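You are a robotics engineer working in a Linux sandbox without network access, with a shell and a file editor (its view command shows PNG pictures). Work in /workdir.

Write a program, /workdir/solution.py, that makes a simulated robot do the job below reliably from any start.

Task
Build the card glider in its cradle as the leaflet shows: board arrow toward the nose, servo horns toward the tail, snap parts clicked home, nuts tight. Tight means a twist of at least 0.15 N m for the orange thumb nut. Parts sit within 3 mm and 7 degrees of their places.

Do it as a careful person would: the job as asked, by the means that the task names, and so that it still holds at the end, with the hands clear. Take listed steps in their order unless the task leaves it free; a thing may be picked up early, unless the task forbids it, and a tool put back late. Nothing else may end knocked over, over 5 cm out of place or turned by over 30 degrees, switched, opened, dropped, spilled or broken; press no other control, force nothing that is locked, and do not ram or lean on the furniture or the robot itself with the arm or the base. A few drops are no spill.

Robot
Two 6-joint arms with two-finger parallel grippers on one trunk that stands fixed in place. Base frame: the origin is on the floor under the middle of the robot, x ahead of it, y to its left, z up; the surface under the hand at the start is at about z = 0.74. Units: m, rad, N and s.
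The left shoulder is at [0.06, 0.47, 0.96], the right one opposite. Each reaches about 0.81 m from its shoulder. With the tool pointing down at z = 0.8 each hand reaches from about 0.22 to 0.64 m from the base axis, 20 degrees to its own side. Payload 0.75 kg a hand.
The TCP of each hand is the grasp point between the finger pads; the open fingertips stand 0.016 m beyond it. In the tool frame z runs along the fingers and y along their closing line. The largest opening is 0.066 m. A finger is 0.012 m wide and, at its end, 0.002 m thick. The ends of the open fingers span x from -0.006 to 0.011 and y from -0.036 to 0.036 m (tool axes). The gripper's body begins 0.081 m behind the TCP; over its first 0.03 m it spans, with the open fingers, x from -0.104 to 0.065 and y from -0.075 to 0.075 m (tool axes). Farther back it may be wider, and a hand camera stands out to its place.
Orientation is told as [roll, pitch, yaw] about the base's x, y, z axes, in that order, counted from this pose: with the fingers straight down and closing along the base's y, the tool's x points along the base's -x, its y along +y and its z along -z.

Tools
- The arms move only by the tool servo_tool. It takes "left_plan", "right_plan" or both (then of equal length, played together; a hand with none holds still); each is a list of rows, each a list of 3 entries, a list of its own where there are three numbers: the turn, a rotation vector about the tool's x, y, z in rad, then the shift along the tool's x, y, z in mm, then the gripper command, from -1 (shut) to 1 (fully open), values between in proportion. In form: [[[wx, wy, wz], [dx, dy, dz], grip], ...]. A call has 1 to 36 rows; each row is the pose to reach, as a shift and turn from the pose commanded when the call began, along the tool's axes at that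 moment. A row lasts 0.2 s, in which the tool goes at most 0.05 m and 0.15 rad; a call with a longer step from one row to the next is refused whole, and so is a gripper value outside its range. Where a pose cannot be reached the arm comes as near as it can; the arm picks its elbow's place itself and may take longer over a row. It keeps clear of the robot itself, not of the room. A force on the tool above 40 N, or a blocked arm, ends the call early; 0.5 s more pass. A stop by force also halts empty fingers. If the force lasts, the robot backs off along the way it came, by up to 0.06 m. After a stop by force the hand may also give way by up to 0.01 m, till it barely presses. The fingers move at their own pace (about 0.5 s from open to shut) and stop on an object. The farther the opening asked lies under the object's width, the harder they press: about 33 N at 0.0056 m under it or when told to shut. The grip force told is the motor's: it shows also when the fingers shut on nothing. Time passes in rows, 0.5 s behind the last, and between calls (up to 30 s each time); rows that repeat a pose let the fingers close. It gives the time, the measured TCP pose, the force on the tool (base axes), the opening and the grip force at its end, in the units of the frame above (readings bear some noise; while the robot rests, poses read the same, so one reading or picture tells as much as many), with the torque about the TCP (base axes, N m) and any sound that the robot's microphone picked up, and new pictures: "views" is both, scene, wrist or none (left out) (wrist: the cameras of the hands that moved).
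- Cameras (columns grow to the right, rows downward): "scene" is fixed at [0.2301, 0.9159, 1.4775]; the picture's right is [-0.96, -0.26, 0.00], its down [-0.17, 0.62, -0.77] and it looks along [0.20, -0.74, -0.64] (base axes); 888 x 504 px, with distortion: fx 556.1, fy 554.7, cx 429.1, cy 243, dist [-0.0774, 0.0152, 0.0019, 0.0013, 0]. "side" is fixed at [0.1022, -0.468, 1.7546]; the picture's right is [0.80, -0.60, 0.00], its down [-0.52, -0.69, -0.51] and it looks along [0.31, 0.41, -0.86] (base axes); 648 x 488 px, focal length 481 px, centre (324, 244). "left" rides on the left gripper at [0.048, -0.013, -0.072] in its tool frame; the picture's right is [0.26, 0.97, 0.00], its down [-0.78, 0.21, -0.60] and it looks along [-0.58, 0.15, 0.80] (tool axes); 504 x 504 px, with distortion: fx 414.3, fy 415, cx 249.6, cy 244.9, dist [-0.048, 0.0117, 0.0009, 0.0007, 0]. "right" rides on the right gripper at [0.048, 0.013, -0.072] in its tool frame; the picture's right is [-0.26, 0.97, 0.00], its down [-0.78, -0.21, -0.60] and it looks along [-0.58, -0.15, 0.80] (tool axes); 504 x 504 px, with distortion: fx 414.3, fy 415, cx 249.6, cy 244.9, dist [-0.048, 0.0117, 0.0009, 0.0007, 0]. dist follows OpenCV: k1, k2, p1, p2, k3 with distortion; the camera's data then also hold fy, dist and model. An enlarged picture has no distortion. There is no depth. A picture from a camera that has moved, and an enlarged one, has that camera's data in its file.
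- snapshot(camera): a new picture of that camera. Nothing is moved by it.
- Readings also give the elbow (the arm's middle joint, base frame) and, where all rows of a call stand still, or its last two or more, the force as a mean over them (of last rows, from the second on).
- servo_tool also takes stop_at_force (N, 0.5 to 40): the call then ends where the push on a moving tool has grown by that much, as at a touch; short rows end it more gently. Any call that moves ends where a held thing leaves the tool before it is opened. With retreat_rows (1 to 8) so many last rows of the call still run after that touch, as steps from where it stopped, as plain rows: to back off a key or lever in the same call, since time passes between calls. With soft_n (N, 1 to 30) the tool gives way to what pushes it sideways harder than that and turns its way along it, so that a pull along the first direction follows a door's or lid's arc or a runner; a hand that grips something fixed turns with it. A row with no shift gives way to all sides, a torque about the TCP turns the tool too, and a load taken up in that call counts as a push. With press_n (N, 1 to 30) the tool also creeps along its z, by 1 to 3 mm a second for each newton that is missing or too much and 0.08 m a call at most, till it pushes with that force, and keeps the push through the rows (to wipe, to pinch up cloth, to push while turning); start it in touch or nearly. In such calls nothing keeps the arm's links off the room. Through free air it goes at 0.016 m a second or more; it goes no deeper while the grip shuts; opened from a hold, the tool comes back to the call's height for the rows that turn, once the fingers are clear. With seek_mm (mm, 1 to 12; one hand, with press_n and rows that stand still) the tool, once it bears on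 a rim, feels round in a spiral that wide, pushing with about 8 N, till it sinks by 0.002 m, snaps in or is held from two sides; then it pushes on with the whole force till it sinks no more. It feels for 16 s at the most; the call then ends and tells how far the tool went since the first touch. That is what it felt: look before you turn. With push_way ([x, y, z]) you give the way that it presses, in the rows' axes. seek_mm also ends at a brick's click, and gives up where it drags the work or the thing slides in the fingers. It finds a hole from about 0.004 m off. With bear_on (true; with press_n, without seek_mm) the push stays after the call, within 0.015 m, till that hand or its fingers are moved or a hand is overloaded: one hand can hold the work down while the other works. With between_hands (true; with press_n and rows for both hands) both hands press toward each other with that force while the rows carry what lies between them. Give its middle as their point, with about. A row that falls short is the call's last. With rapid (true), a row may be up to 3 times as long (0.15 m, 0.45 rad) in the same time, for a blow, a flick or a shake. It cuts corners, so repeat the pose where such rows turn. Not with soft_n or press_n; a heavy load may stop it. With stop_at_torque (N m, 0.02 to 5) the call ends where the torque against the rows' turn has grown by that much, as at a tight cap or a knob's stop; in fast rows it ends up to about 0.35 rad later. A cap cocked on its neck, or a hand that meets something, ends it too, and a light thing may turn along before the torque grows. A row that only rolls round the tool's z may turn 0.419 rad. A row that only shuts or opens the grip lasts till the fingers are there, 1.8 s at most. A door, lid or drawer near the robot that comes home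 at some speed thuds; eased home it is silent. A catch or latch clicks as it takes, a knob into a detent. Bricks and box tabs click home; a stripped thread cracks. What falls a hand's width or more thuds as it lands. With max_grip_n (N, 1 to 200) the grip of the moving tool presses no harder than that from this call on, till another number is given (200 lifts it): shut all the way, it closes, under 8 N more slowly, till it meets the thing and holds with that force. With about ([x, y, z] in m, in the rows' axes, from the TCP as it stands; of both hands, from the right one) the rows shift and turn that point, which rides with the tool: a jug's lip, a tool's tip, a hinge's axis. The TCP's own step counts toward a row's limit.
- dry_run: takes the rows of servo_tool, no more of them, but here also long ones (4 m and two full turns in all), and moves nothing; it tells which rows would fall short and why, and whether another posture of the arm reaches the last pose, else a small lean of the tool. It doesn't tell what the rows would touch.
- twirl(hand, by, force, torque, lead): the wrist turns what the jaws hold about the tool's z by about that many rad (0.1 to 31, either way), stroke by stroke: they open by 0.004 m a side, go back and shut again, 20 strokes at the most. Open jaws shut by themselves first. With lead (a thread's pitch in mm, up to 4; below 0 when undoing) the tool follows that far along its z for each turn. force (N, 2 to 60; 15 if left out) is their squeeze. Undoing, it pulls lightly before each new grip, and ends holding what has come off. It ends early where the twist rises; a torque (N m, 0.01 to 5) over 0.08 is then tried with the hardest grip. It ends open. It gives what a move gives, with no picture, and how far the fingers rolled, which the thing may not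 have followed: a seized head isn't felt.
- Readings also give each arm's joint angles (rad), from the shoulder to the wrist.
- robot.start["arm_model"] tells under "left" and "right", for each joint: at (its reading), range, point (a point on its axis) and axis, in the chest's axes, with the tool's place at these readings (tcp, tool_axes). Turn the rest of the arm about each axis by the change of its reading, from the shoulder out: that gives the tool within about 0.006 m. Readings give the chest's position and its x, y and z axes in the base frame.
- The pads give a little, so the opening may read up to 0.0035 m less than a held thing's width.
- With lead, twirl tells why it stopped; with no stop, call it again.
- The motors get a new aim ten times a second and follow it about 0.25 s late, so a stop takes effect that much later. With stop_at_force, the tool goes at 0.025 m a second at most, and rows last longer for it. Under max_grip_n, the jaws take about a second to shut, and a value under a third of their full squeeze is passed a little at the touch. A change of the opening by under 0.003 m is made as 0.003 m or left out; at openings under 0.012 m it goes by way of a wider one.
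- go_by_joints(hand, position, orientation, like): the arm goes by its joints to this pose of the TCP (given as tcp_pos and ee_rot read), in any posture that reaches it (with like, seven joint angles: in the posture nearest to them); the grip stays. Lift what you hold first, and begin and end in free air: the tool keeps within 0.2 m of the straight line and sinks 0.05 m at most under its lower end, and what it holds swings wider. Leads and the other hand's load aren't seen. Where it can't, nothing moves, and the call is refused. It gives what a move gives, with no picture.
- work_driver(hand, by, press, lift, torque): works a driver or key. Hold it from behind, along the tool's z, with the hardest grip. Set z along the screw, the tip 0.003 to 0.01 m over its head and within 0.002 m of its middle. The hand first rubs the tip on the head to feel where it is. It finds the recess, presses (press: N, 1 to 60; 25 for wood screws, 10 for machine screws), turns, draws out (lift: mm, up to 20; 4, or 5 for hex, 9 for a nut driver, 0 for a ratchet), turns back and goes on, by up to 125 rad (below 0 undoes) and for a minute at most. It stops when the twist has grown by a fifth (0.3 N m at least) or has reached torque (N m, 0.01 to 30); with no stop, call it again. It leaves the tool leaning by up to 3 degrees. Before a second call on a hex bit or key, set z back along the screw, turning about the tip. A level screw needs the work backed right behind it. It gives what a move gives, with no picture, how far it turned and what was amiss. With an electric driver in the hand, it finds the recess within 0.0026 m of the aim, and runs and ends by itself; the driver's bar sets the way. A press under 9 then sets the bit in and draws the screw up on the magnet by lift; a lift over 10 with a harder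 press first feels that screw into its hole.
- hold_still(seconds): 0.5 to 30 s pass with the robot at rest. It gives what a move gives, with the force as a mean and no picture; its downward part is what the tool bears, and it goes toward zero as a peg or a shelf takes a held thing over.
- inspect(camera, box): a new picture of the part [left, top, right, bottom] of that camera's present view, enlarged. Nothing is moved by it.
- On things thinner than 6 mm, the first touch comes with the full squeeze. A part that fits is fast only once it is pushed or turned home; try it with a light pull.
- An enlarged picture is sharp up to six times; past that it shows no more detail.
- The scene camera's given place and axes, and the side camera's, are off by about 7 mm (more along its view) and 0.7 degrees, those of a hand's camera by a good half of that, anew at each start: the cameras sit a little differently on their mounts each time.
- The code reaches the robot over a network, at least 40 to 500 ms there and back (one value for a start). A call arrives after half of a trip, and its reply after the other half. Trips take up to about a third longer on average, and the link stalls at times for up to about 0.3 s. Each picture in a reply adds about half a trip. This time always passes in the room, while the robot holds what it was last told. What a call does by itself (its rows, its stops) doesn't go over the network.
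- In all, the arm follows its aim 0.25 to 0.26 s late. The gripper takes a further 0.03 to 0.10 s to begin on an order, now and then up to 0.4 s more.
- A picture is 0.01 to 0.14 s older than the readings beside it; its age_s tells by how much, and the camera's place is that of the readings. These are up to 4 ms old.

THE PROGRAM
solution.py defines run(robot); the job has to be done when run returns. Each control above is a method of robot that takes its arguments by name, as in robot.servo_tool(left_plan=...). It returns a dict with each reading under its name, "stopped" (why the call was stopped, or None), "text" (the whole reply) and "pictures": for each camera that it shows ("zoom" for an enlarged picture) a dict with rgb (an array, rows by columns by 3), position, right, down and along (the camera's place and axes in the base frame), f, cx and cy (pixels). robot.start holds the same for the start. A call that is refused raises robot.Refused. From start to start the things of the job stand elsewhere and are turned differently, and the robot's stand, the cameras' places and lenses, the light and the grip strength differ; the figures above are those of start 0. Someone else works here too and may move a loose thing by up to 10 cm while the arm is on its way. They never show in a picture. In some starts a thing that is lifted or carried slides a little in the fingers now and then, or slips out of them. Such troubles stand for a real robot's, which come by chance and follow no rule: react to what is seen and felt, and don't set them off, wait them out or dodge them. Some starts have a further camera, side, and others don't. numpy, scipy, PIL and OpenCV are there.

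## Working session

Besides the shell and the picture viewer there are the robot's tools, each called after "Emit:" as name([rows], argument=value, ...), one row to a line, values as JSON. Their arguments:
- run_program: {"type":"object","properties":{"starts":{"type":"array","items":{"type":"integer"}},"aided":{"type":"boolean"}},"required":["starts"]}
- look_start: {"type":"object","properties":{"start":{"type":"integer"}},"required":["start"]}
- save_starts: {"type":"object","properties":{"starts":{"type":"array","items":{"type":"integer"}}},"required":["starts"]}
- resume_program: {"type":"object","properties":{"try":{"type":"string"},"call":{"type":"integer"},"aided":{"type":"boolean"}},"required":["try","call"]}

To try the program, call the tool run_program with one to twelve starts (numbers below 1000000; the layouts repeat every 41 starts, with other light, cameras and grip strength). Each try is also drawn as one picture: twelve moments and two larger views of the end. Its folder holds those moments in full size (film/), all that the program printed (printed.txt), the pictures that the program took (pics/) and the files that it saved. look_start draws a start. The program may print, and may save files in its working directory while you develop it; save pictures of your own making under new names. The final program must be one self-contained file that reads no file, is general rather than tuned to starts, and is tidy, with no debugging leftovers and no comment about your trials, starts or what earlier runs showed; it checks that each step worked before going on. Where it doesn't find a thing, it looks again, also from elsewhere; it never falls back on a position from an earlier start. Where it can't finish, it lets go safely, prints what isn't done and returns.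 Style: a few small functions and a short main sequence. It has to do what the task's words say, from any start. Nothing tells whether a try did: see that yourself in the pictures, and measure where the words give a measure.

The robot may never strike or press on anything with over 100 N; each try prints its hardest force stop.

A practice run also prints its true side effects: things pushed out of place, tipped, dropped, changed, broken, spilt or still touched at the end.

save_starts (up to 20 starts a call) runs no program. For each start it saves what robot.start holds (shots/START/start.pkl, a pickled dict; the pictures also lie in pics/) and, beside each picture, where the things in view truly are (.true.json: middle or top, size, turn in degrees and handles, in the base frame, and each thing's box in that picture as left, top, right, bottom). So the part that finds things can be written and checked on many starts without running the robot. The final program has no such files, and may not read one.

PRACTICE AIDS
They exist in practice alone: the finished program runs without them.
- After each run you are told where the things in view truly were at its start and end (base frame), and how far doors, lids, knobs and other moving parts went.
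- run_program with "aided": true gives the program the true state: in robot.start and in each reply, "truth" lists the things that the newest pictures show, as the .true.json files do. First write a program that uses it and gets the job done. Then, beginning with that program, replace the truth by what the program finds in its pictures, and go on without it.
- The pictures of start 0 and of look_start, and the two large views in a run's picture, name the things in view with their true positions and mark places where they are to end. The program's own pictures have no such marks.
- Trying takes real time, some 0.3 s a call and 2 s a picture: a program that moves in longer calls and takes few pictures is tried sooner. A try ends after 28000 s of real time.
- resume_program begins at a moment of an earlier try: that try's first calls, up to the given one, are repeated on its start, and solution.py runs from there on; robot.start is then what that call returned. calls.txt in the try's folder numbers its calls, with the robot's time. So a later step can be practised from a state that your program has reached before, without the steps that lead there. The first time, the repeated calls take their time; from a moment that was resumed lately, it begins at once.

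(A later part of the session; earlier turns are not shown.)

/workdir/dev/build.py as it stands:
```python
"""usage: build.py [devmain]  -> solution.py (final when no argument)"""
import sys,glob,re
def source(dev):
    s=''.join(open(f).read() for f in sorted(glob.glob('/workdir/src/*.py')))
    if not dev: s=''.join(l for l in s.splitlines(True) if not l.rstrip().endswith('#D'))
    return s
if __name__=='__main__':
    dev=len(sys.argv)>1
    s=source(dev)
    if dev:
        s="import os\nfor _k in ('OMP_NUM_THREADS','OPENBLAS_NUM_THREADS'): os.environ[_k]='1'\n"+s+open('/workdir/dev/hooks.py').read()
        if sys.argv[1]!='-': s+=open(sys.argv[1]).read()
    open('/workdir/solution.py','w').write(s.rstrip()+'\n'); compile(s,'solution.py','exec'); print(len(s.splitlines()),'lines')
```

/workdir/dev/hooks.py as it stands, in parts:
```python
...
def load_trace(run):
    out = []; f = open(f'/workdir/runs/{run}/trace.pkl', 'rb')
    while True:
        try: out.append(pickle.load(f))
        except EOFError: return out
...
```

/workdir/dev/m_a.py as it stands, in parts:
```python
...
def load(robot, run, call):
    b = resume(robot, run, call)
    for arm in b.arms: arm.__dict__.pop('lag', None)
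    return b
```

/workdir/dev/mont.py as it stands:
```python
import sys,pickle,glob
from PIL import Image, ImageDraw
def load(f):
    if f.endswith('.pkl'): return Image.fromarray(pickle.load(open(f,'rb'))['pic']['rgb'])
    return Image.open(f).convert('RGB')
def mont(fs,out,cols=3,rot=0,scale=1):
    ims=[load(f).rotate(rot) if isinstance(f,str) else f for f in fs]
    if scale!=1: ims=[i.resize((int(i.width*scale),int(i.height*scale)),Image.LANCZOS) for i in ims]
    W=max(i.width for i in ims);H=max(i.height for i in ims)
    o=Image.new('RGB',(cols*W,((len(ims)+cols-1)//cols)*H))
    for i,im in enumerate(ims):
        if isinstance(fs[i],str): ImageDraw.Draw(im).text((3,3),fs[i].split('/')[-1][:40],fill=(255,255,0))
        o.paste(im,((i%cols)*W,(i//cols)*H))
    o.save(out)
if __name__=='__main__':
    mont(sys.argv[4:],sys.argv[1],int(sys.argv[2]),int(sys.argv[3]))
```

View /workdir/tmp/a.png

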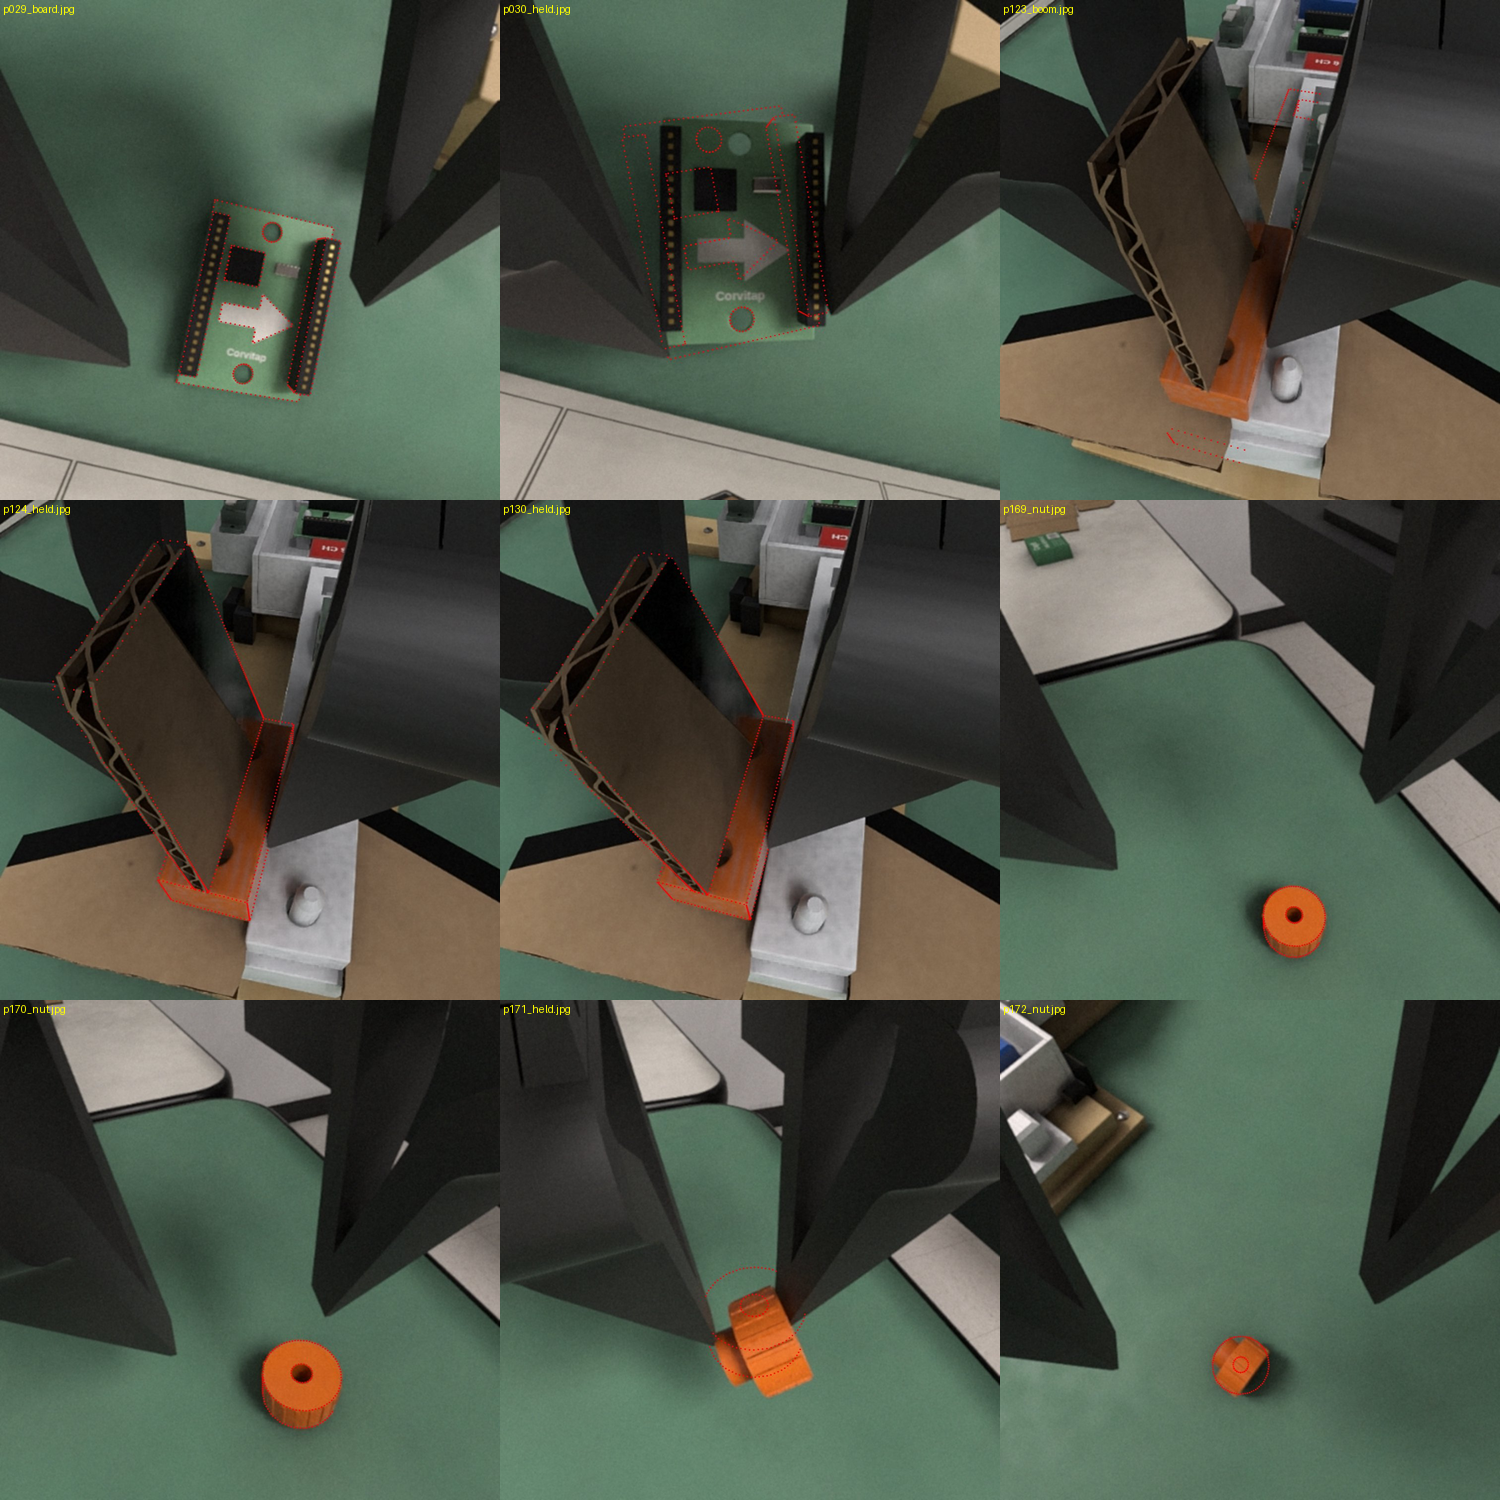

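```bash
cd /workdir; f=runs/023_start5/log.txt; awk '($1>=1000 && $1<=1009)' $f | cut -c1-700;  awk '($1>=540 && $1<=576)' $f | grep -v "close\|down" | cut -c1-200; grep -E "cradle (left|right)|fingers" $f | head -30 | cut -c1-120
```

```text
1000 p167  1912s    tight 0.25 [-1.14 -0.30 0.53 | -0.47 0.02 6.51] [-0.01, 0.07, 0.22] 21.40
1001 p167  1913s    tight 0.28 [-1.27 -0.14 0.35 | -0.54 -0.02 4.20] [-0.15, 0.26, 0.27] 21.40
1002 p167  1914s    tight 0.32 [-1.38 -0.06 0.49 | -0.55 -0.24 1.98] [-0.25, 0.32, 0.3] 21.40
1004 p167  1918s    leg [0.63 0.50 0.02 | 0.01 0.08 -0.05] twist -0.00 [-16.9, -15.1, 1.6] [0.11, -0.33, -0.05]
1006 p167  1921s    tight 0.28 [-0.79 1.29 -0.16 | -0.30 -0.11 44.25] [-0.03, 0.4, 0.37] 21.90
1007 p167  1922s    tight 0.37 [-0.80 1.37 -0.24 | -0.64 -0.11 42.34] [-0.09, 0.28, 0.46] 21.90
1008 p167  1924s    >> servo_tool None right hand out of reach, approached as far as the arm can: row 1 (row 1: the arm can't take that pose from this posture; short by 0.0 m and 0.052 rad)
1009 p167  1925s CHECKPOINT nut real 3292 cpu 279
1009 p167  1925s swing right False 0 29.83
 542 p117  1033s swing left False 35 35.54
 544 p118  1038s again fin 0.66 [2.12 2.22 -2.17 | -7.23 -0.80 -1.03]
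 544 p118  1038s leaning 0.70 0.70 [0.26 0.02 -0.76 | -0.01 -0.28 0.03] truth [ 4.58 -1.75 -0.72 -0.09  0.77]
 544 p118  1038s PLAN fin | left w18 o32 c0.0 lean 1 at [414. 460.] | left w18 o32 c0.0 lean 0 at [414. 239.]
 544 p118  1038s swing left False 0 30.70
 546 p119  1042s again fin 0.57 [-1.68 -0.07 0.60 | -0.32 1.17 0.11]
 548 p120  1045s again fin 0.46 [-0.34 0.22 0.74 | 0.13 -0.28 0.33]
 558 p120  1059s shut 16.80 18 [0.46 -0.50 1.39 | 0.14 0.45 -0.06]
 560 p121  1062s held fin 0.56 0.58 486 [-0.37 0.14 0.31 | 0.70 0.24 -0.26]
 560 p121  1062s swing left False 35 24.99
 562 p122  1067s cradle left 0.30 321 [-0.30 -0.73 0.01 | 0.08 -0.16 -0.32] prior 1.75
 562 p122  1067s   cradle not taken
 562 p122  1067s boom 0.17 87 [0.19 -1.30 -1.39 | 0.14 0.35 -0.18]
 562 p122  1067s held fin 0.57 0.57 474 [0.34 -0.20 0.27 | 0.16 0.45 0.17]
 562 p122  1067s OFF [0.51 0.24 37.22 | 0.39 -0.65 -0.14]
 564 p123  1071s cradle left 0.31 267 [0.04 -2.63 -0.31 | 0.12 -0.35 0.43] prior 1.76
 564 p123  1071s   cradle not taken
 564 p123  1071s boom 0.16 109 [0.16 -1.12 -0.95 | 0.07 0.34 -0.12]
 564 p123  1071s held fin 0.55 0.54 475 [-0.00 0.02 -0.04 | -0.04 -0.02 -0.04]
 564 p123  1071s OFF [-1.43 -2.15 16.00 | -0.09 -0.34 -0.05]
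 564 p123  1071s CHECKPOINT lined up real 1555 cpu 215
 564 p123  1071s    lower [-2.15 1.43 16.00 | -0.34 0.09 -0.05] lead 9 [-2.4, 2.5, 2.4]
 565 p123  1074s    lower [-1.62 0.81 15.30 | -0.46 0.04 -0.05] lead 7 [0.6, -0.1, 2.5]
 566 p123  1076s    lower [-1.63 0.71 15.20 | -0.46 0.04 -0.05] lead 6 [-3.5, 3.3, 2.8]
 567 p123  1077s    lower [-1.68 0.39 15.39 | -0.18 -0.25 -0.06] lead 7 [-4.0, 2.5, 2.1]
 568 p123  1078s    lower [-1.58 0.28 15.49 | -0.18 -0.25 -0.06] lead 7 [-4.7, 4.2, 1.6]
 569 p123  1080s    lower [0.07 -0.68 15.41 | -0.48 -0.64 -0.13] lead 7 [-2.0, 0.9, 1.5]
 570 p123  1081s    lower [0.95 -1.60 14.92 | -0.60 -0.92 -0.07] lead 10 [-0.9, 0.5, 2.9]
 571 p123  1083s    lower [0.84 -1.50 14.81 | -0.60 -0.86 -0.07] lead 9 [-1.0, 1.4, 3.2]
 572 p123  1084s    lower [-0.42 0.79 14.38 | 0.09 -0.53 0.04] lead 8 [-6.6, 5.4, 1.2]
 573 p123  1086s    lower [0.02 0.46 14.29 | -0.02 -0.65 0.04] lead 8 [-0.2, 0.5, 2.7]
 574 p123  1087s    lower [0.35 0.27 14.19 | -0.03 -0.76 0.04] lead 11 [-3.5, 1.9, 4.3]
 575 p123  1088s    lower [-0.80 0.23 10.96 | -0.17 -0.19 0.06] lead 7 [-7.5, 5.7, 2.2]
 576 p123  1090s    lower [-0.84 0.27 9.65 | -0.05 -0.08 0.07] lead 7 [-7.3, 5.0, 3.5]
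   3 p000     6s fingers left 0.80 373 [-0.19 2.82 -0.32 | 0.37 0.20 -0.11]
   3 p000     6s cradle left 0.68 1683 [-18.23 -42.79 -4.04 | 0.05 1.37 -2.24] prior 120.66
   7 p002    18s cradle left 0.74 1645 [-1.20 0.83 -0.43 | -0.35 0.53 0.09] prior 3.63
   9 p003    22s cradle left 0.75 1720 [0.20 0.98 0.79 | 0.21 -0.03 0.01] prior 2.56
  12 p004    31s cradle left 0.73 1363 [-0.93 0.43 0.18 | 0.01 0.21 0.19] prior 3.00
  27 p011    87s fingers right 0.75 370 [-2.71 0.35 4.63 | -0.12 0.42 -0.47]
  27 p011    87s cradle right 0.65 1531 [-2.36 -10.58 -0.04 | -1.10 -0.17 2.60] prior 43.49
  29 p012    93s cradle right 0.67 1744 [0.16 -0.11 0.34 | -0.14 -0.08 0.06] prior 2.72
  31 p013    98s cradle right 0.72 1460 [-0.01 -0.20 -1.01 | 0.02 0.01 -0.01] prior 2.43
  34 p014   106s cradle right 0.73 1341 [0.09 0.10 0.54 | -0.24 -0.11 0.06] prior 2.91
  72 p030   202s TROUBLE the board sits badly in the fingers
 139 p039   329s cradle left 0.64 824 [-0.61 0.35 0.15 | 0.06 0.33 0.09] prior 1.96
 141 p040   332s cradle left 0.61 902 [-0.23 0.28 -0.15 | 0.04 0.16 0.12] prior 1.86
 153 p041   350s cradle left 0.56 817 [0.24 0.54 0.10 | -0.00 0.21 -0.17] prior 1.83
 156 p042   355s cradle left 0.62 1202 [0.43 -0.34 -0.24 | -0.14 0.20 -0.14] prior 1.80
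 160 p043   368s cradle right 0.72 622 [-0.67 -0.49 0.27 | -0.20 0.12 -0.07] prior 1.94
 181 p047   408s cradle left 0.72 1307 [-0.01 0.48 0.11 | 0.08 0.10 0.12] prior 1.81
 183 p048   412s cradle left 0.66 1257 [-0.32 0.77 0.05 | 0.13 0.08 0.21] prior 1.80
 194 p049   428s cradle left 0.61 1109 [-0.08 0.56 0.12 | 0.08 0.07 0.09] prior 1.79
 197 p050   433s cradle left 0.69 1743 [0.15 0.49 0.19 | 0.12 0.06 0.06] prior 1.77
 216 p055   469s cradle right 0.60 618 [0.28 -0.04 0.45 | -0.21 0.07 -0.04] prior 1.90
 218 p056   472s cradle right 0.55 558 [0.15 -0.08 0.39 | -0.02 0.12 -0.03] prior 1.85
 233 p057   494s cradle right 0.57 490 [-0.19 -0.35 0.26 | 0.04 0.09 -0.05] prior 1.82
 236 p058   499s cradle right 0.60 996 [0.33 -0.02 -0.11 | 0.01 -0.07 -0.01] prior 1.79
 259 p063   543s cradle left 0.66 679 [-0.13 0.56 0.18 | -0.11 -0.11 0.06] prior 1.80
 261 p064   546s cradle left 0.67 554 [-0.04 0.38 0.22 | 0.09 -0.13 0.15] prior 1.80
 285 p065   582s cradle left 0.74 451 [-0.34 0.28 -0.32 | 0.02 -0.02 0.16] prior 1.80
 287 p066   585s cradle left 0.70 672 [-0.08 0.09 -0.07 | 0.05 -0.05 0.11] prior 1.78
 289 p067   589s cradle left 0.77 592 [0.15 0.28 -0.03 | 0.07 -0.05 0.16] prior 1.77
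 314 p068   625s cradle left 0.73 457 [-0.35 0.28 -0.33 | 0.03 0.04 0.13] prior 1.78
```

```bash
cd /workdir; cat dev/env.py; cat tmp/t12.py; cat tmp/t14.py; cat dev/py; ls shots | head -50 | tr '\n' ' '; python - <<'P'
import pickle
d=pickle.load(open('shots/0/start.pkl','rb'))
print(d.keys()); print(d['arm_model']['left'])
P
```

```text
import sys,glob,os,json
for _k in ('OMP_NUM_THREADS','OPENBLAS_NUM_THREADS'): os.environ[_k]='1'
sys.path.insert(0,'/workdir/dev')
from build import source
from mont import mont
open('/workdir/tmp/_dev.py','w').write(source(True)+open('/workdir/dev/hooks.py').read())
exec(compile(open('/workdir/tmp/_dev.py').read(),'/workdir/tmp/_dev.py','exec'))
def truth_of(start): 
    out=[]
    for f in sorted(glob.glob(f'/workdir/shots/{start%41}/pics/*.true.json')):
        for t in json.load(open(f))['things']:
            if not any(t['name']==o['name'] and t['centre']==o['centre'] for o in out): out.append(t)
    return out
class Refused(Exception): pass
class Fake:
    """kinematic stand-in"""
    Refused=Refused
    def __init__(s,start=0):
        s.start=pickle.load(open(f'/workdir/shots/{start}/start.pkl','rb')); s.r=dict(s.start); s.r['text']=''; s.t=0
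    def servo_tool(s,views='none',**kw):
        for h in ('left','right'):
            if h+'_plan' in kw:
                rows=kw[h+'_plan']; w,d,g=rows[-1]; s.t+=0.5+0.2*len(rows)
                prev=np.eye(4)
                for w_,d_,_ in rows:
                    P=nudge(np.r_[d_,w_]); e=gap(prev,P); assert norm(e[:3])<=50 and norm(e[3:])<=0.15,e; prev=P
                P=pose(1000*np.array(s.r[h+'_tcp_pos']),Rotation.from_euler('xyz',s.r[h+'_ee_rot']).as_matrix())@DOWN@nudge(np.r_[d,w])@inv(DOWN)
                s.r=dict(s.r); s.r[h+'_tcp_pos']=P[:3,3]/1000; s.r[h+'_ee_rot']=Rotation.from_matrix(P[:3,:3]).as_euler('xyz'); s.r[h+'_gripper_width']=(g+1)*0.033; s.r['clock']=s.t
        return s.r
def truth_bench(st,sign=1):
    b=Bench(Fake(st)); c=pickle.load(open('/workdir/tmp/cradles.pkl','rb'))[st]; l=pickle.load(open('/workdir/tmp/leaflets.pkl','rb'))[st]
    if st==23: l=(c[0]+230,c[1]+20,0)
    b.calibration.state[:3]=c; b.cradle_found=True; b.leaflet=shift(l[0],l[1],740)@spin(z=l[2])
    for t in truth_of(st):
        k=NAMES.get(t['name'])
        if k and not any(p.kind==k and norm(p.middle[:2]-1000*np.array(t['centre'][:2]))<5 for p in b.loose):
            roll=t['tilt']*sign if t['tilt']>45 else 0
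            b.loose.append(Part(k,lying(SHAPES[k],1000*np.array(t['centre']),t['yaw']*DEG,spin(x=roll*DEG))))
    return b
from env import *
run=sys.argv[1]
b=load_state(pickle.load(open(sorted(glob.glob(f'/workdir/runs/{run}/ck/*'))[-1],'rb')))
for t in load_trace(run):
    arm=b.arms[t['side']=='right']
    print(t['call'],len(t['aims']),'tool',carry(arm.tool_at(t['joints']),(0,0,10)),'lag',(1000*(t['aims'][-1]-t['joints'])).round(0),'roll %.2f'%t['joints'][5],t['F'],t['T'],t['w'])
    if len(sys.argv)>2: print((1000*(t['aims']-t['was'])).round(0))
from env import *
import cProfile,pstats
DEV['shows']=False; DEV['verbose']=True
def upto(st,kind,sign=None):
    b=truth_bench(st,sign or (1 if st%2 else -1))
    for k,base,at in STEPS:
        seat=base_pose(b,base)@shift(*at)
        if k==kind: return b,seat
        ps=[p for p in b.loose if p.kind==k]
        if ps: b.loose.remove(ps[0])
        b.fitted.append(Part(k,inv(b.cradle)@seat))
def desc(s): return '| %s w%d o%d c%.1f k%.0f l%.0f %s'%(s.arm.side[0],s.grasp.width,s.opening,s.cost,norm(gap(s.where@s.grasp.tool,s.tool)[3:])/DEG,np.arccos(-s.tool[2,2])/DEG,s.where[:3,3].round())
if __name__=='__main__':
  pr=cProfile.Profile(); pr.enable()
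  for a in sys.argv[1:]:
    st,kind=a.split(':'); b,seat=upto(int(st),kind); p=next(p for p in b.loose if p.kind==kind); t=time.time()
    m=plan_to_seat(b,p,seat,carry(base_pose(b,dict((k,x) for k,x,_ in STEPS)[kind]),(0,0,20))); print(a,'%.1fs'%(time.time()-t),p.middle.round(),*map(desc,m),flush=True)
  pr.disable(); pstats.Stats(pr).sort_stats('tottime').print_stats(8)
#!/bin/bash
ulimit -v 2500000
PYTHONPATH=$PYTHONPATH:/workdir/dev exec python "$@"
0 1 10 11 12 13 14 15 16 17 18 19 2 20 21 22 23 24 25 26 27 28 29 3 30 31 32 33 34 35 36 37 38 39 4 5 6 7 8 9 dict_keys(['stopped', 'text', 'clock', 'left_tcp_pos', 'left_ee_rot', 'left_force', 'left_ft_torque', 'left_gripper_width', 'left_gripper_force', 'left_joint angles', 'left_elbow', 'right_tcp_pos', 'right_ee_rot', 'right_force', 'right_ft_torque', 'right_gripper_width', 'right_gripper_force', 'right_joint angles', 'right_elbow', 'chest position', 'chest axes', 'pictures', 'arm_model'])
{'at': [0.89745, 0.23736, 0.0, 1.27444, -0.00157, 1.64445, 0.89553], 'range': [[-3.05433, 3.05433], [-1.81514, 1.22173], [0.0, 0.0], [0.03491, 3.10669], [-3.05433, 3.05433], [-1.8326, 2.19911], [-3.05433, 3.05433]], 'point': [[0.06, 0.47, -0.0481], [0.06, 0.47, 0.0], [0.06, 0.47, 0.0], [0.1401, 0.3696, 0.2776], [0.2646, 0.2136, 0.2894], [0.3268, 0.1355, 0.2953], [0.326, 0.1368, 0.1905]], 'axis': [[0.0, 0.0, -1.0], [0.7817, 0.6236, 0.0], [0.0, 0.0, 0.0], [0.7817, 0.6236, 0.0], [-0.6226, 0.7804, -0.0589], [0.7816, 0.6237, 0.0016], [0.0078, -0.0124, 0.9999]], 'slides': [False, False, False, False, False, False, False], 'tcp': [0.3254, 0.138, 0.0956], 'tool_axes': [[-1.0, 0.001, 0.007], [0.0011, 0.9999, 0.0124], [-0.007, 0.0124, -0.9999]]}
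```

```bash
cd /workdir; cat > tmp/t15.py <<'P'
from env import *
run=sys.argv[1]; lo,hi=int(sys.argv[2]),int(sys.argv[3])
for t in load_trace(run):
    if lo<=t['call']<=hi: print(t['call'],t['side'][0],len(t['aims']),'j',' '.join('%6.3f'%x for x in t['joints']),'q',' '.join('%6.3f'%x for x in t['q']),'lag',(1000*(t['joints']-t['aims'][-1])).round(0),'mv',(1000*(t['joints']-t['before'])).round(0),t['F'],'%.1f'%t['w'])
P
timeout 100 dev/py tmp/t15.py 023_start5 556 566; timeout 100 dev/py tmp/t15.py 023_start5 676 682;  timeout 100 dev/py tmp/t15.py 023_start5 1003 1018; timeout 100 dev/py tmp/t15.py 023_start3 171 184; cd runs/023_start5/ov;  ../../../dev/m 2 600 p118_fin.jpg p122_cradle.jpg p135_cradle.jpg p135_boom.jpg
```

```text
556 l 4 j -0.034  0.443  2.084  0.025  0.625  0.014 q  0.035  0.443  0.000  2.082 -0.023  0.625 -0.016 lag [ -4.  -1.   5. -26.  -8.  17.] mv [-1.  0. -0.  3.  0.  2.] [-3.7, -0.4, 1.3] 31.8
557 l 4 j -0.034  0.446  2.081  0.022  0.640  0.017 q  0.033  0.447  0.000  2.079 -0.023  0.641 -0.017 lag [ -3.   2.   2. -31.   3.  21.] mv [ 1.  3. -3. -3. 15.  3.] [-8.4, -0.5, 1.7] 31.8
558 l 2 j -0.033  0.446  2.081  0.018  0.638  0.022 q  0.033  0.447  0.000  2.079 -0.021  0.641 -0.021 lag [ -3.   2.   3. -34.   0.  26.] mv [ 0. -0.  0. -3. -2.  5.] [-4.2, -0.1, 2.2] 16.8
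559 l 4 j -0.033  0.346  2.079  0.025  0.731  0.020 q  0.031  0.347  0.000  2.077 -0.023  0.733 -0.023 lag [ -2.  18.  11. -27.  -7.  24.] mv [   1. -100.   -2.    7.   93.   -2.] [-1.0, -0.6, -8.1] 16.8
560 l 1 j -0.032  0.346  2.078  0.025  0.733  0.019 q  0.031  0.347  0.000  2.077 -0.023  0.733 -0.023 lag [ -2.  18.   9. -28.  -5.  23.] mv [ 0. -0. -1. -0.  1. -1.] [-0.7, -0.2, -8.0] 16.8
561 l 17 j -0.592  0.394  1.733  0.026  1.045  1.016 q  0.592  0.396  0.000  1.731 -0.026  1.045 -1.016 lag [ 3. -8. 13. -4. -0.  3.] mv [-560.   48. -345.    2.  312.  997.] [-10.8, 6.0, 1.4] 16.8
562 l 1 j -0.592  0.395  1.731  0.026  1.045  1.016 q  0.592  0.396  0.000  1.730 -0.026  1.045 -1.016 lag [ 3. -7. 12. -4.  1.  3.] mv [ 0.  1. -2. -0.  1.  0.] [-9.7, 6.3, 1.3] 16.8
563 l 4 j -0.592  0.430  1.756  0.027  0.994  1.014 q  0.592  0.431  0.000  1.754 -0.026  0.997 -1.016 lag [ 6. -9.  3. -9. -7.  9.] mv [  0.  35.  24.   1. -51.  -2.] [-3.6, 2.4, 2.3] 16.8
564 l 1 j -0.591  0.430  1.756  0.026  0.995  1.015 q  0.592  0.431  0.000  1.754 -0.026  0.997 -1.016 lag [  6.  -9.   3. -10.  -6.  10.] mv [ 0.  0. -0. -1.  1.  1.] [-2.4, 2.5, 2.4] 16.8
565 l 4 j -0.591  0.433  1.754  0.025  0.992  1.015 q  0.592  0.433  0.000  1.754 -0.026  0.991 -1.016 lag [  6.  -7.   2. -12.  -3.  12.] mv [ 0.  2. -1. -1. -3.  1.] [0.6, -0.1, 2.5] 16.8
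566 l 4 j -0.591  0.433  1.754  0.025  0.992  1.015 q  0.592  0.433  0.000  1.754 -0.026  0.991 -1.016 lag [  7.  -6.   2. -14.   1.  14.] mv [-0.  0. -0. -0. -0. -0.] [-3.5, 3.3, 2.8] 16.8
676 l 4 j -0.385  0.497  1.809  0.020  0.851  1.757 q  0.386  0.497  0.000  1.808 -0.023  0.850 -1.756 lag [ -2.  22.   2. -17.   4.  13.] mv [  0. -82. -10.  -5.  89.   8.] [-1.3, 0.5, -8.4] 16.8
677 l 1 j -0.385  0.497  1.808  0.020  0.852  1.757 q  0.386  0.497  0.000  1.808 -0.023  0.850 -1.756 lag [ -2.  22.   0. -17.   5.  13.] mv [ 0.  0. -2. -0.  1.  0.] [-1.2, 0.3, -8.2] 16.8
678 l 9 j -0.589  0.389  1.741  0.007  1.023  1.012 q  0.588  0.389  0.000  1.740 -0.007  1.025 -1.012 lag [ 3. -5.  4. -3.  6.  6.] mv [-203. -108.  -67.  -14.  171. -745.] [-10.3, 6.5, 1.0] 16.8
679 l 1 j -0.588  0.389  1.741  0.005  1.023  1.014 q  0.588  0.391  0.000  1.738 -0.007  1.023 -1.012 lag [ 3. -5.  4. -5.  5.  8.] mv [ 1. -0. -0. -2. -1.  2.] [-9.0, 6.7, 1.8] 16.8
680 l 4 j -0.603  0.431  1.752  0.028  0.993  0.994 q  0.604  0.433  0.000  1.749 -0.028  0.997 -0.993 lag [  4.  -8. -10.  -9.   3.  14.] mv [-15.  42.  11.  23. -29. -20.] [2.0, -1.0, 4.6] 16.8
681 l 1 j -0.603  0.432  1.751  0.027  0.996  0.994 q  0.604  0.433  0.000  1.751 -0.028  0.997 -0.993 lag [  4.  -7. -11.  -9.   5.  14.] mv [ 0.  1. -1. -0.  3.  0.] [2.1, -0.6, 4.8] 16.8
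682 l 4 j -0.604  0.435  1.758  0.029  0.982  0.983 q  0.604  0.436  0.000  1.758 -0.030  0.983 -0.984 lag [  3. -12.  -3. -11.  -4.  12.] mv [ -1.   4.   8.   2. -14. -11.] [4.0, -2.8, 4.7] 16.8
1003 r 2 j  0.825  0.870  1.024  0.011  1.002 -0.083 q  0.826  0.873  0.000  1.019  0.009  1.005 -0.082 lag [  8.  32.  -9.   5.   8. -35.] mv [-0. -1.  1.  1. -2.  1.] [0.1, 1.3, -0.6] 41.4
1004 r 8 j  0.755  0.959  0.854  0.225  1.179 -0.971 q  0.756  0.960  0.000  0.853  0.225  1.178 -0.972 lag [  1.   6. -16.  -5.  13.   4.] mv [ -69.   89. -170.  214.  177. -888.] [-16.9, -15.1, 1.6] 41.4
1005 r 2 j  0.758  0.959  0.855  0.227  1.177 -0.973 q  0.757  0.962  0.000  0.852  0.227  1.180 -0.974 lag [  3.   6. -15.  -3.  12.   3.] mv [ 2. -0.  1.  2. -2. -2.] [-11.0, -9.8, 1.6] 21.9
1006 r 3 j  0.761  0.953  0.866  0.216  1.169 -0.952 q  0.761  0.955  0.000  0.864  0.216  1.169 -0.955 lag [  8.  42. -25.   4.  16. -30.] mv [  4.  -6.  10. -12.  -8.  21.] [19.3, 19.2, -5.2] 21.9
1007 r 3 j  0.765  0.948  0.874  0.203  1.160 -0.912 q  0.766  0.951  0.000  0.871  0.204  1.162 -0.913 lag [ 10.  46. -34.  -0.  24. -36.] mv [  4.  -4.   8. -12.  -9.  40.] [17.5, 17.1, -4.7] 21.9
1008 r 2 j  0.766  0.948  0.875  0.203  1.159 -0.910 q  0.766  0.949  0.000  0.871  0.202  1.162 -0.911 lag [ 10.  45. -33.  -1.  23. -34.] mv [ 0. -1.  1. -0. -1.  2.] [-3.2, -1.4, -0.5] 41.9
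1009 r 6 j  0.755  0.957  0.709  0.195  1.345 -0.920 q  0.756  0.958  0.000  0.705  0.194  1.346 -0.920 lag [  -1.   81. -100.    2.   81.  -35.] mv [ -11.    9. -166.   -9.  186.  -11.] [-1.3, -1.2, -5.6] 41.9
1010 r 11 j  0.571  0.171  2.147 -0.016  1.137 -0.371 q  0.571  0.173  0.000  2.145 -0.016  1.140 -0.372 lag [-31.  30. -55. -26.  51. -69.] mv [-184. -785. 1439. -211. -207.  549.] [9.1, 6.3, -3.7] 65.9
1011 r 1 j  0.570  0.171  2.148 -0.016  1.137 -0.371 q  0.571  0.173  0.000  2.145 -0.016  1.140 -0.372 lag [-32.  30. -55. -26.  51. -69.] mv [-0. -0.  1. -0. -0. -0.] [8.4, 5.5, -3.5] 65.9
1012 r 18 j  0.618  0.079  2.255 -0.104  0.925  2.220 q  0.618  0.080  0.000  2.255 -0.103  0.925  2.218 lag [-52.  14. -51.  -5.  52. -98.] mv [  47.  -92.  108.  -88. -212. 2591.] [8.0, 5.9, -3.8] 65.9
1013 r 2 j  0.628  0.077  2.260 -0.118  0.914  2.374 q  0.627  0.079  0.000  2.258 -0.117  0.913  2.372 lag [-45.  17. -53. -13.  52. -89.] mv [ 10.  -2.   4. -14. -12. 155.] [8.3, 5.7, -3.6] 65.9
1014 r 1 j  0.628  0.077  2.260 -0.118  0.913  2.374 q  0.627  0.079  0.000  2.258 -0.117  0.913  2.372 lag [-45.  16. -52. -13.  52. -90.] mv [-0. -0.  1. -0. -0. -0.] [9.2, 5.7, -3.5] 65.9
1015 r 5 j  0.613  0.203  2.289 -0.127  0.784  2.391 q  0.613  0.204  0.000  2.286 -0.126  0.785  2.389 lag [-49. -13. -51. -15.  65. -88.] mv [ -15.  126.   28.   -9. -129.   16.] [1.9, 0.8, 5.3] 37.9
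1016 r 1 j  0.613  0.203  2.289 -0.127  0.784  2.391 q  0.613  0.204  0.000  2.286 -0.126  0.785  2.389 lag [-48. -12. -50. -15.  65. -88.] mv [ 0.  0.  0. -0. -0.  0.] [2.4, 0.7, 5.3] 37.9
1017 r 6 j  0.608  0.239  2.314 -0.133  0.713  2.411 q  0.607  0.241  0.000  2.313 -0.131  0.712  2.407 lag [-49. -18. -42. -14.  59. -94.] mv [ -5.  36.  25.  -6. -70.  20.] [2.1, 0.7, 5.9] 37.9
1018 r 5 j  0.611  0.243  2.315 -0.092  0.712  2.414 q  0.611  0.244  0.000  2.313 -0.091  0.714  2.412 lag [-49. -14. -41. -20.  49. -81.] mv [ 3.  4.  1. 41. -1.  2.] [1.1, -0.7, 3.1] 37.9
171 l 11 j  0.074  0.985  0.804 -0.378  1.592 -0.855 q -0.075  0.988  0.000  0.799  0.379  1.595  0.855 lag [ -2.   8.   2. -14.   4.   0.] mv [  109.   415.  -442.  -301.   -29. -1152.] [-14.3, -0.8, 2.4] 65.7
172 l 1 j  0.074  0.985  0.803 -0.378  1.592 -0.856 q -0.075  0.988  0.000  0.799  0.379  1.595  0.855 lag [ -2.   8.   1. -14.   4.   0.] mv [-0.  1. -1. -0.  0. -0.] [-7.4, -1.0, 1.7] 65.7
173 l 5 j  0.052  0.997  0.930 -0.390  1.471 -0.826 q -0.052  0.998  0.000  0.929  0.389  1.471  0.824 lag [  1.   2.   0. -17.  -2.   5.] mv [ -22.   12.  127.  -12. -121.   30.] [4.8, 0.4, 3.3] 51.8
174 l 1 j  0.052  0.997  0.931 -0.390  1.470 -0.825 q -0.052  0.998  0.000  0.929  0.389  1.471  0.824 lag [  1.   2.   1. -17.  -3.   5.] mv [ 0. -0.  1. -0. -1.  0.] [4.0, 0.9, 3.4] 51.8
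175 l 3 j  0.042  1.002  0.955 -0.392  1.438 -0.831 q -0.042  1.004  0.000  0.953  0.393  1.440  0.831 lag [ -1.   7.  -6. -19.   6.   3.] mv [-11.   5.  24.  -2. -32.  -5.] [-5.4, 0.1, 4.6] 51.8
176 l 4 j  0.042  1.001  0.965 -0.382  1.420 -0.831 q -0.042  1.004  0.000  0.962  0.382  1.422  0.831 lag [ -2.   6.   3. -19.  -5.   2.] mv [  0.  -1.  10.  10. -18.  -1.] [6.2, 0.5, 2.1] 51.8
177 l 4 j  0.042  1.002  0.963 -0.381  1.422 -0.830 q -0.042  1.004  0.000  0.963  0.382  1.422  0.829 lag [ -3.   7.   1. -23.   2.   0.] mv [-0.  1. -2.  1.  2.  1.] [-8.0, -1.1, 3.1] 51.8
178 l 4 j  0.042  1.001  0.967 -0.368  1.417 -0.828 q -0.042  1.004  0.000  0.962  0.370  1.421  0.827 lag [ -4.   6.   5. -15.   2.   0.] mv [-0. -1.  3. 12. -5.  2.] [-11.1, -0.8, 4.1] 51.8
179 l 4 j  0.042  1.003  0.963 -0.370  1.409 -0.820 q -0.042  1.005  0.000  0.962  0.370  1.408  0.819 lag [ -4.   8.   2. -15.  -2.   8.] mv [ 0.  2. -3. -1. -8.  8.] [5.9, 0.5, 1.8] 51.8
180 l 3 j  0.037  1.011  0.995 -0.400  1.390 -0.822 q -0.037  1.012  0.000  0.993  0.400  1.391  0.822 lag [  2.  -0.   6. -17.  -5.   6.] mv [ -5.   8.  31. -30. -19.  -3.] [-2.8, 1.3, 4.5] 51.8
181 l 4 j  0.036  1.015  0.995 -0.392  1.389 -0.822 q -0.037  1.018  0.000  0.991  0.393  1.389  0.822 lag [  1.   4.   6. -19.   4.   4.] mv [-1.  4.  0.  8. -1.  0.] [-16.7, -1.0, 3.9] 51.8
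182 l 4 j  0.035  1.016  0.993 -0.390  1.380 -0.825 q -0.035  1.018  0.000  0.991  0.391  1.381  0.824 lag [ -0.   5.   4. -23.   8.  -2.] mv [-1.  1. -2.  2. -9. -3.] [1.0, 1.0, 5.9] 52.1
183 l 4 j  0.035  1.015  0.995 -0.389  1.378 -0.825 q -0.035  1.018  0.000  0.991  0.389  1.379  0.824 lag [ -2.   4.   6. -27.  12.  -6.] mv [-1. -1.  2.  1. -2. -0.] [3.8, 0.5, 7.5] 52.1
184 l 4 j  0.034  1.014  0.996 -0.385  1.375 -0.825 q -0.033  1.016  0.000  0.993  0.386  1.377  0.826 lag [ -4.   3.   7. -30.  16.  -9.] mv [-1. -1.  2.  3. -3.  0.] [-0.5, 0.9, 10.1] 52.1
```

View /workdir/tmp/a.png

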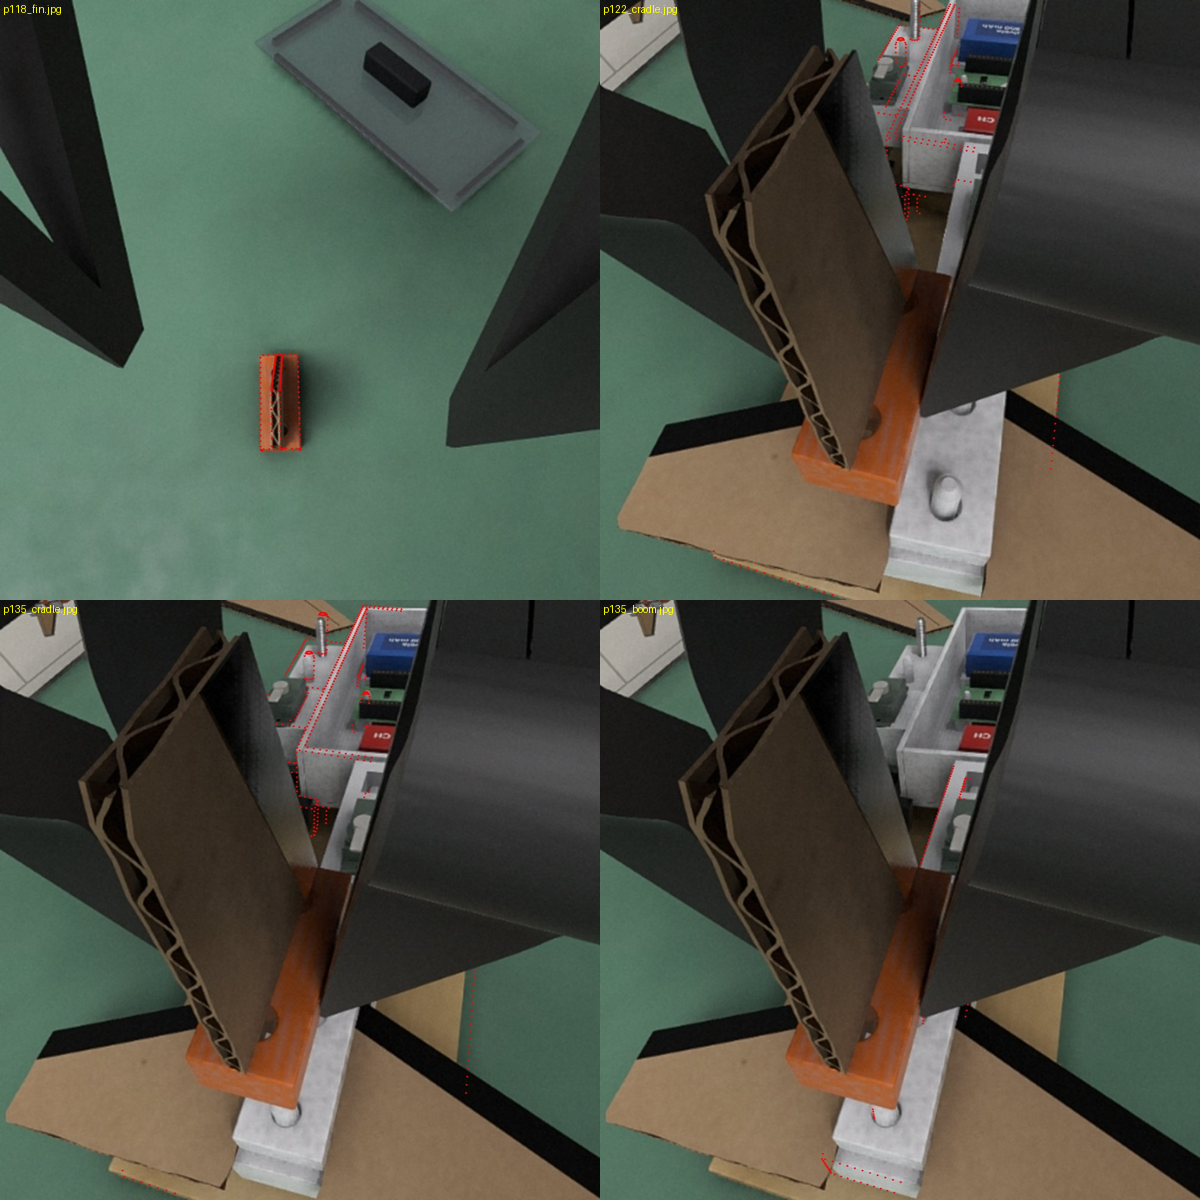

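```bash
cd /workdir; f=runs/023_start5/log.txt; awk '($1>=425 && $1<=545)' $f | grep -E "PLAN|HEIGHT|FINAL|swing|>>|boom|TROUBLE|down|cradle" | cut -c1-260; ls runs/023_start5/film; cd runs/023_start5/ov; ls p10[5-9]* p11[0-8]*;  ../../../dev/m 3 500 p109_final.jpg p110_fin.jpg p111_fin.jpg p114_fin.jpg p115_fin.jpg p117_held.jpg
```

```text
 433 p097   825s swing left False 70 9.90
 436 p098   832s cradle left 0.97 126 [-0.26 0.29 -0.13 | -0.02 -0.00 0.06] prior 1.80
 436 p098   832s boom 0.85 130 [0.08 -0.32 0.91 | 0.01 0.03 0.12]
 438 p099   835s cradle left 0.97 148 [-0.24 0.35 -0.35 | 0.00 -0.01 0.13] prior 1.79
 438 p099   835s boom 0.84 136 [0.40 -0.26 1.21 | -0.17 -0.01 0.30]
 448 p099   850s HEIGHT servo -0.28
 450 p100   852s cradle left 0.96 161 [-0.31 0.35 -0.18 | 0.03 -0.01 0.06] prior 1.78
 450 p100   852s boom 0.81 190 [2.93 0.43 2.01 | 0.04 -0.00 0.15]
 453 p101   857s cradle left 0.97 138 [-0.02 0.05 -0.21 | -0.02 -0.06 0.06] prior 1.78
 453 p101   857s boom 0.66 300 [1.94 0.20 2.20 | 0.13 -0.33 0.32]
 453 p101   857s FINAL servo 0.49 0.48 [-0.27 -0.12 -0.47 | 0.50 -0.06 -0.16] [-0.28 -0.09 -0.70 | 0.65 -0.37 -0.19]
 453 p101   857s swing left False 0 33.20
 455 p102   862s PLAN tailplane | left w22 o36 c0.4 lean 15 at [309. 484.] | left w22 o36 c0.4 lean 15 at [414. 239.]
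 455 p102   862s swing left False 0 50.00
 469 p105   887s swing left False 35 25.00
 472 p106   896s cradle left 0.73 413 [0.04 -0.07 0.98 | -0.01 0.00 0.04] prior 1.80
 472 p106   896s boom 0.69 119 [0.36 -0.12 0.33 | -0.35 0.14 -0.00]
 474 p107   899s cradle left 0.69 452 [-0.03 0.12 0.67 | -0.11 -0.11 -0.02] prior 1.79
 474 p107   899s boom 0.80 163 [0.74 -0.08 -0.10 | -0.12 -0.00 0.06]
 486 p107   918s HEIGHT tailplane 1.27
 488 p108   920s cradle left 0.68 485 [-0.07 0.39 0.90 | -0.29 -0.15 0.00] prior 1.79
 488 p108   920s boom 0.81 208 [0.73 0.37 0.29 | -0.00 0.26 -0.12]
 491 p109   926s cradle left 0.71 1039 [0.95 0.85 0.23 | -0.03 -0.04 0.07] prior 1.77
 491 p109   926s boom 0.74 290 [-1.32 -0.19 1.75 | -0.70 0.44 -0.01]
 491 p109   926s FINAL tailplane 0.82 0.84 [0.97 0.77 -0.78 | 0.82 -0.60 -0.07] [1.07 0.81 -0.92 | 0.88 -0.67 -0.03]
 491 p109   926s swing left False 0 36.44
 493 p110   930s cradle left 0.68 184 [0.14 0.27 0.94 | -0.22 -0.04 -0.02] prior 1.79
 493 p110   930s PLAN fin | left w44 o58 c0.0 lean 7 at [356. 334.] | left w44 o58 c0.0 lean 7 at [472. 536.] | left w44 o58 c1.6 lean 45 at [472. 536.] | left w44 o58 c1.7 lean 45 at [412. 465.] | left w18 o32 c0.2 lean 8 at [412. 465.] | left w18 o32 c0.0 le
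 493 p110   930s swing left False 0 34.57
 508 p113   963s TROUBLE no clear way for the left arm
 509 p113   966s swing left False 0 26.39
 512 p113   976s    down [-1.35 -2.49 4.48 | -0.89 -0.16 0.09] [1.8, -0.9, 5.0]
 513 p113   977s    down [-2.07 -1.15 2.15 | -0.35 -0.04 0.15] [-2.3, 0.5, 6.2]
 514 p113   978s    down [-1.77 -1.11 0.94 | -0.25 -0.10 0.15] [-4.2, 0.8, 9.6]
 517 p113   983s swing left False 0 38.18
 519 p114   987s PLAN fin | left w44 o58 c1.6 lean 44 at [370. 327.] | left w44 o58 c1.7 lean 45 at [412. 465.] | left w18 o32 c0.2 lean 8 at [412. 465.] | left w18 o32 c0.0 lean 0 at [414. 239.]
 519 p114   987s swing left False 0 41.82
 536 p117  1020s swing left False 35 30.00
 539 p117  1028s    down [-1.78 -2.57 1.98 | -0.42 -0.21 -1.10] [-11.8, -3.6, 9.0]
 542 p117  1033s CHECKPOINT set down real 1500 cpu 208
 542 p117  1033s swing left False 35 35.54
 544 p118  1038s PLAN fin | left w18 o32 c0.0 lean 1 at [414. 460.] | left w18 o32 c0.0 lean 0 at [414. 239.]
 544 p118  1038s swing left False 0 30.70
00_0s.png
01_63s.png
02_122s.png
03_251s.png
04_388s.png
05_596s.png
06_816s.png
07_1006s.png
08_1239s.png
09_1697s.png
10_2088s.png
11_2492s.png
p105_held.jpg
p106_boom.jpg
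p106_cradle.jpg
p106_held.jpg
p107_boom.jpg
p107_cradle.jpg
p107_held.jpg
p108_boom.jpg
p108_cradle.jpg
p108_held.jpg
p109_boom.jpg
p109_cradle.jpg
p109_final.jpg
p110_cradle.jpg
p110_fin.jpg
p111_fin.jpg
p112_fin.jpg
p113_held.jpg
p114_fin.jpg
p115_fin.jpg
p116_fin.jpg
p117_held.jpg
p118_fin.jpg
```

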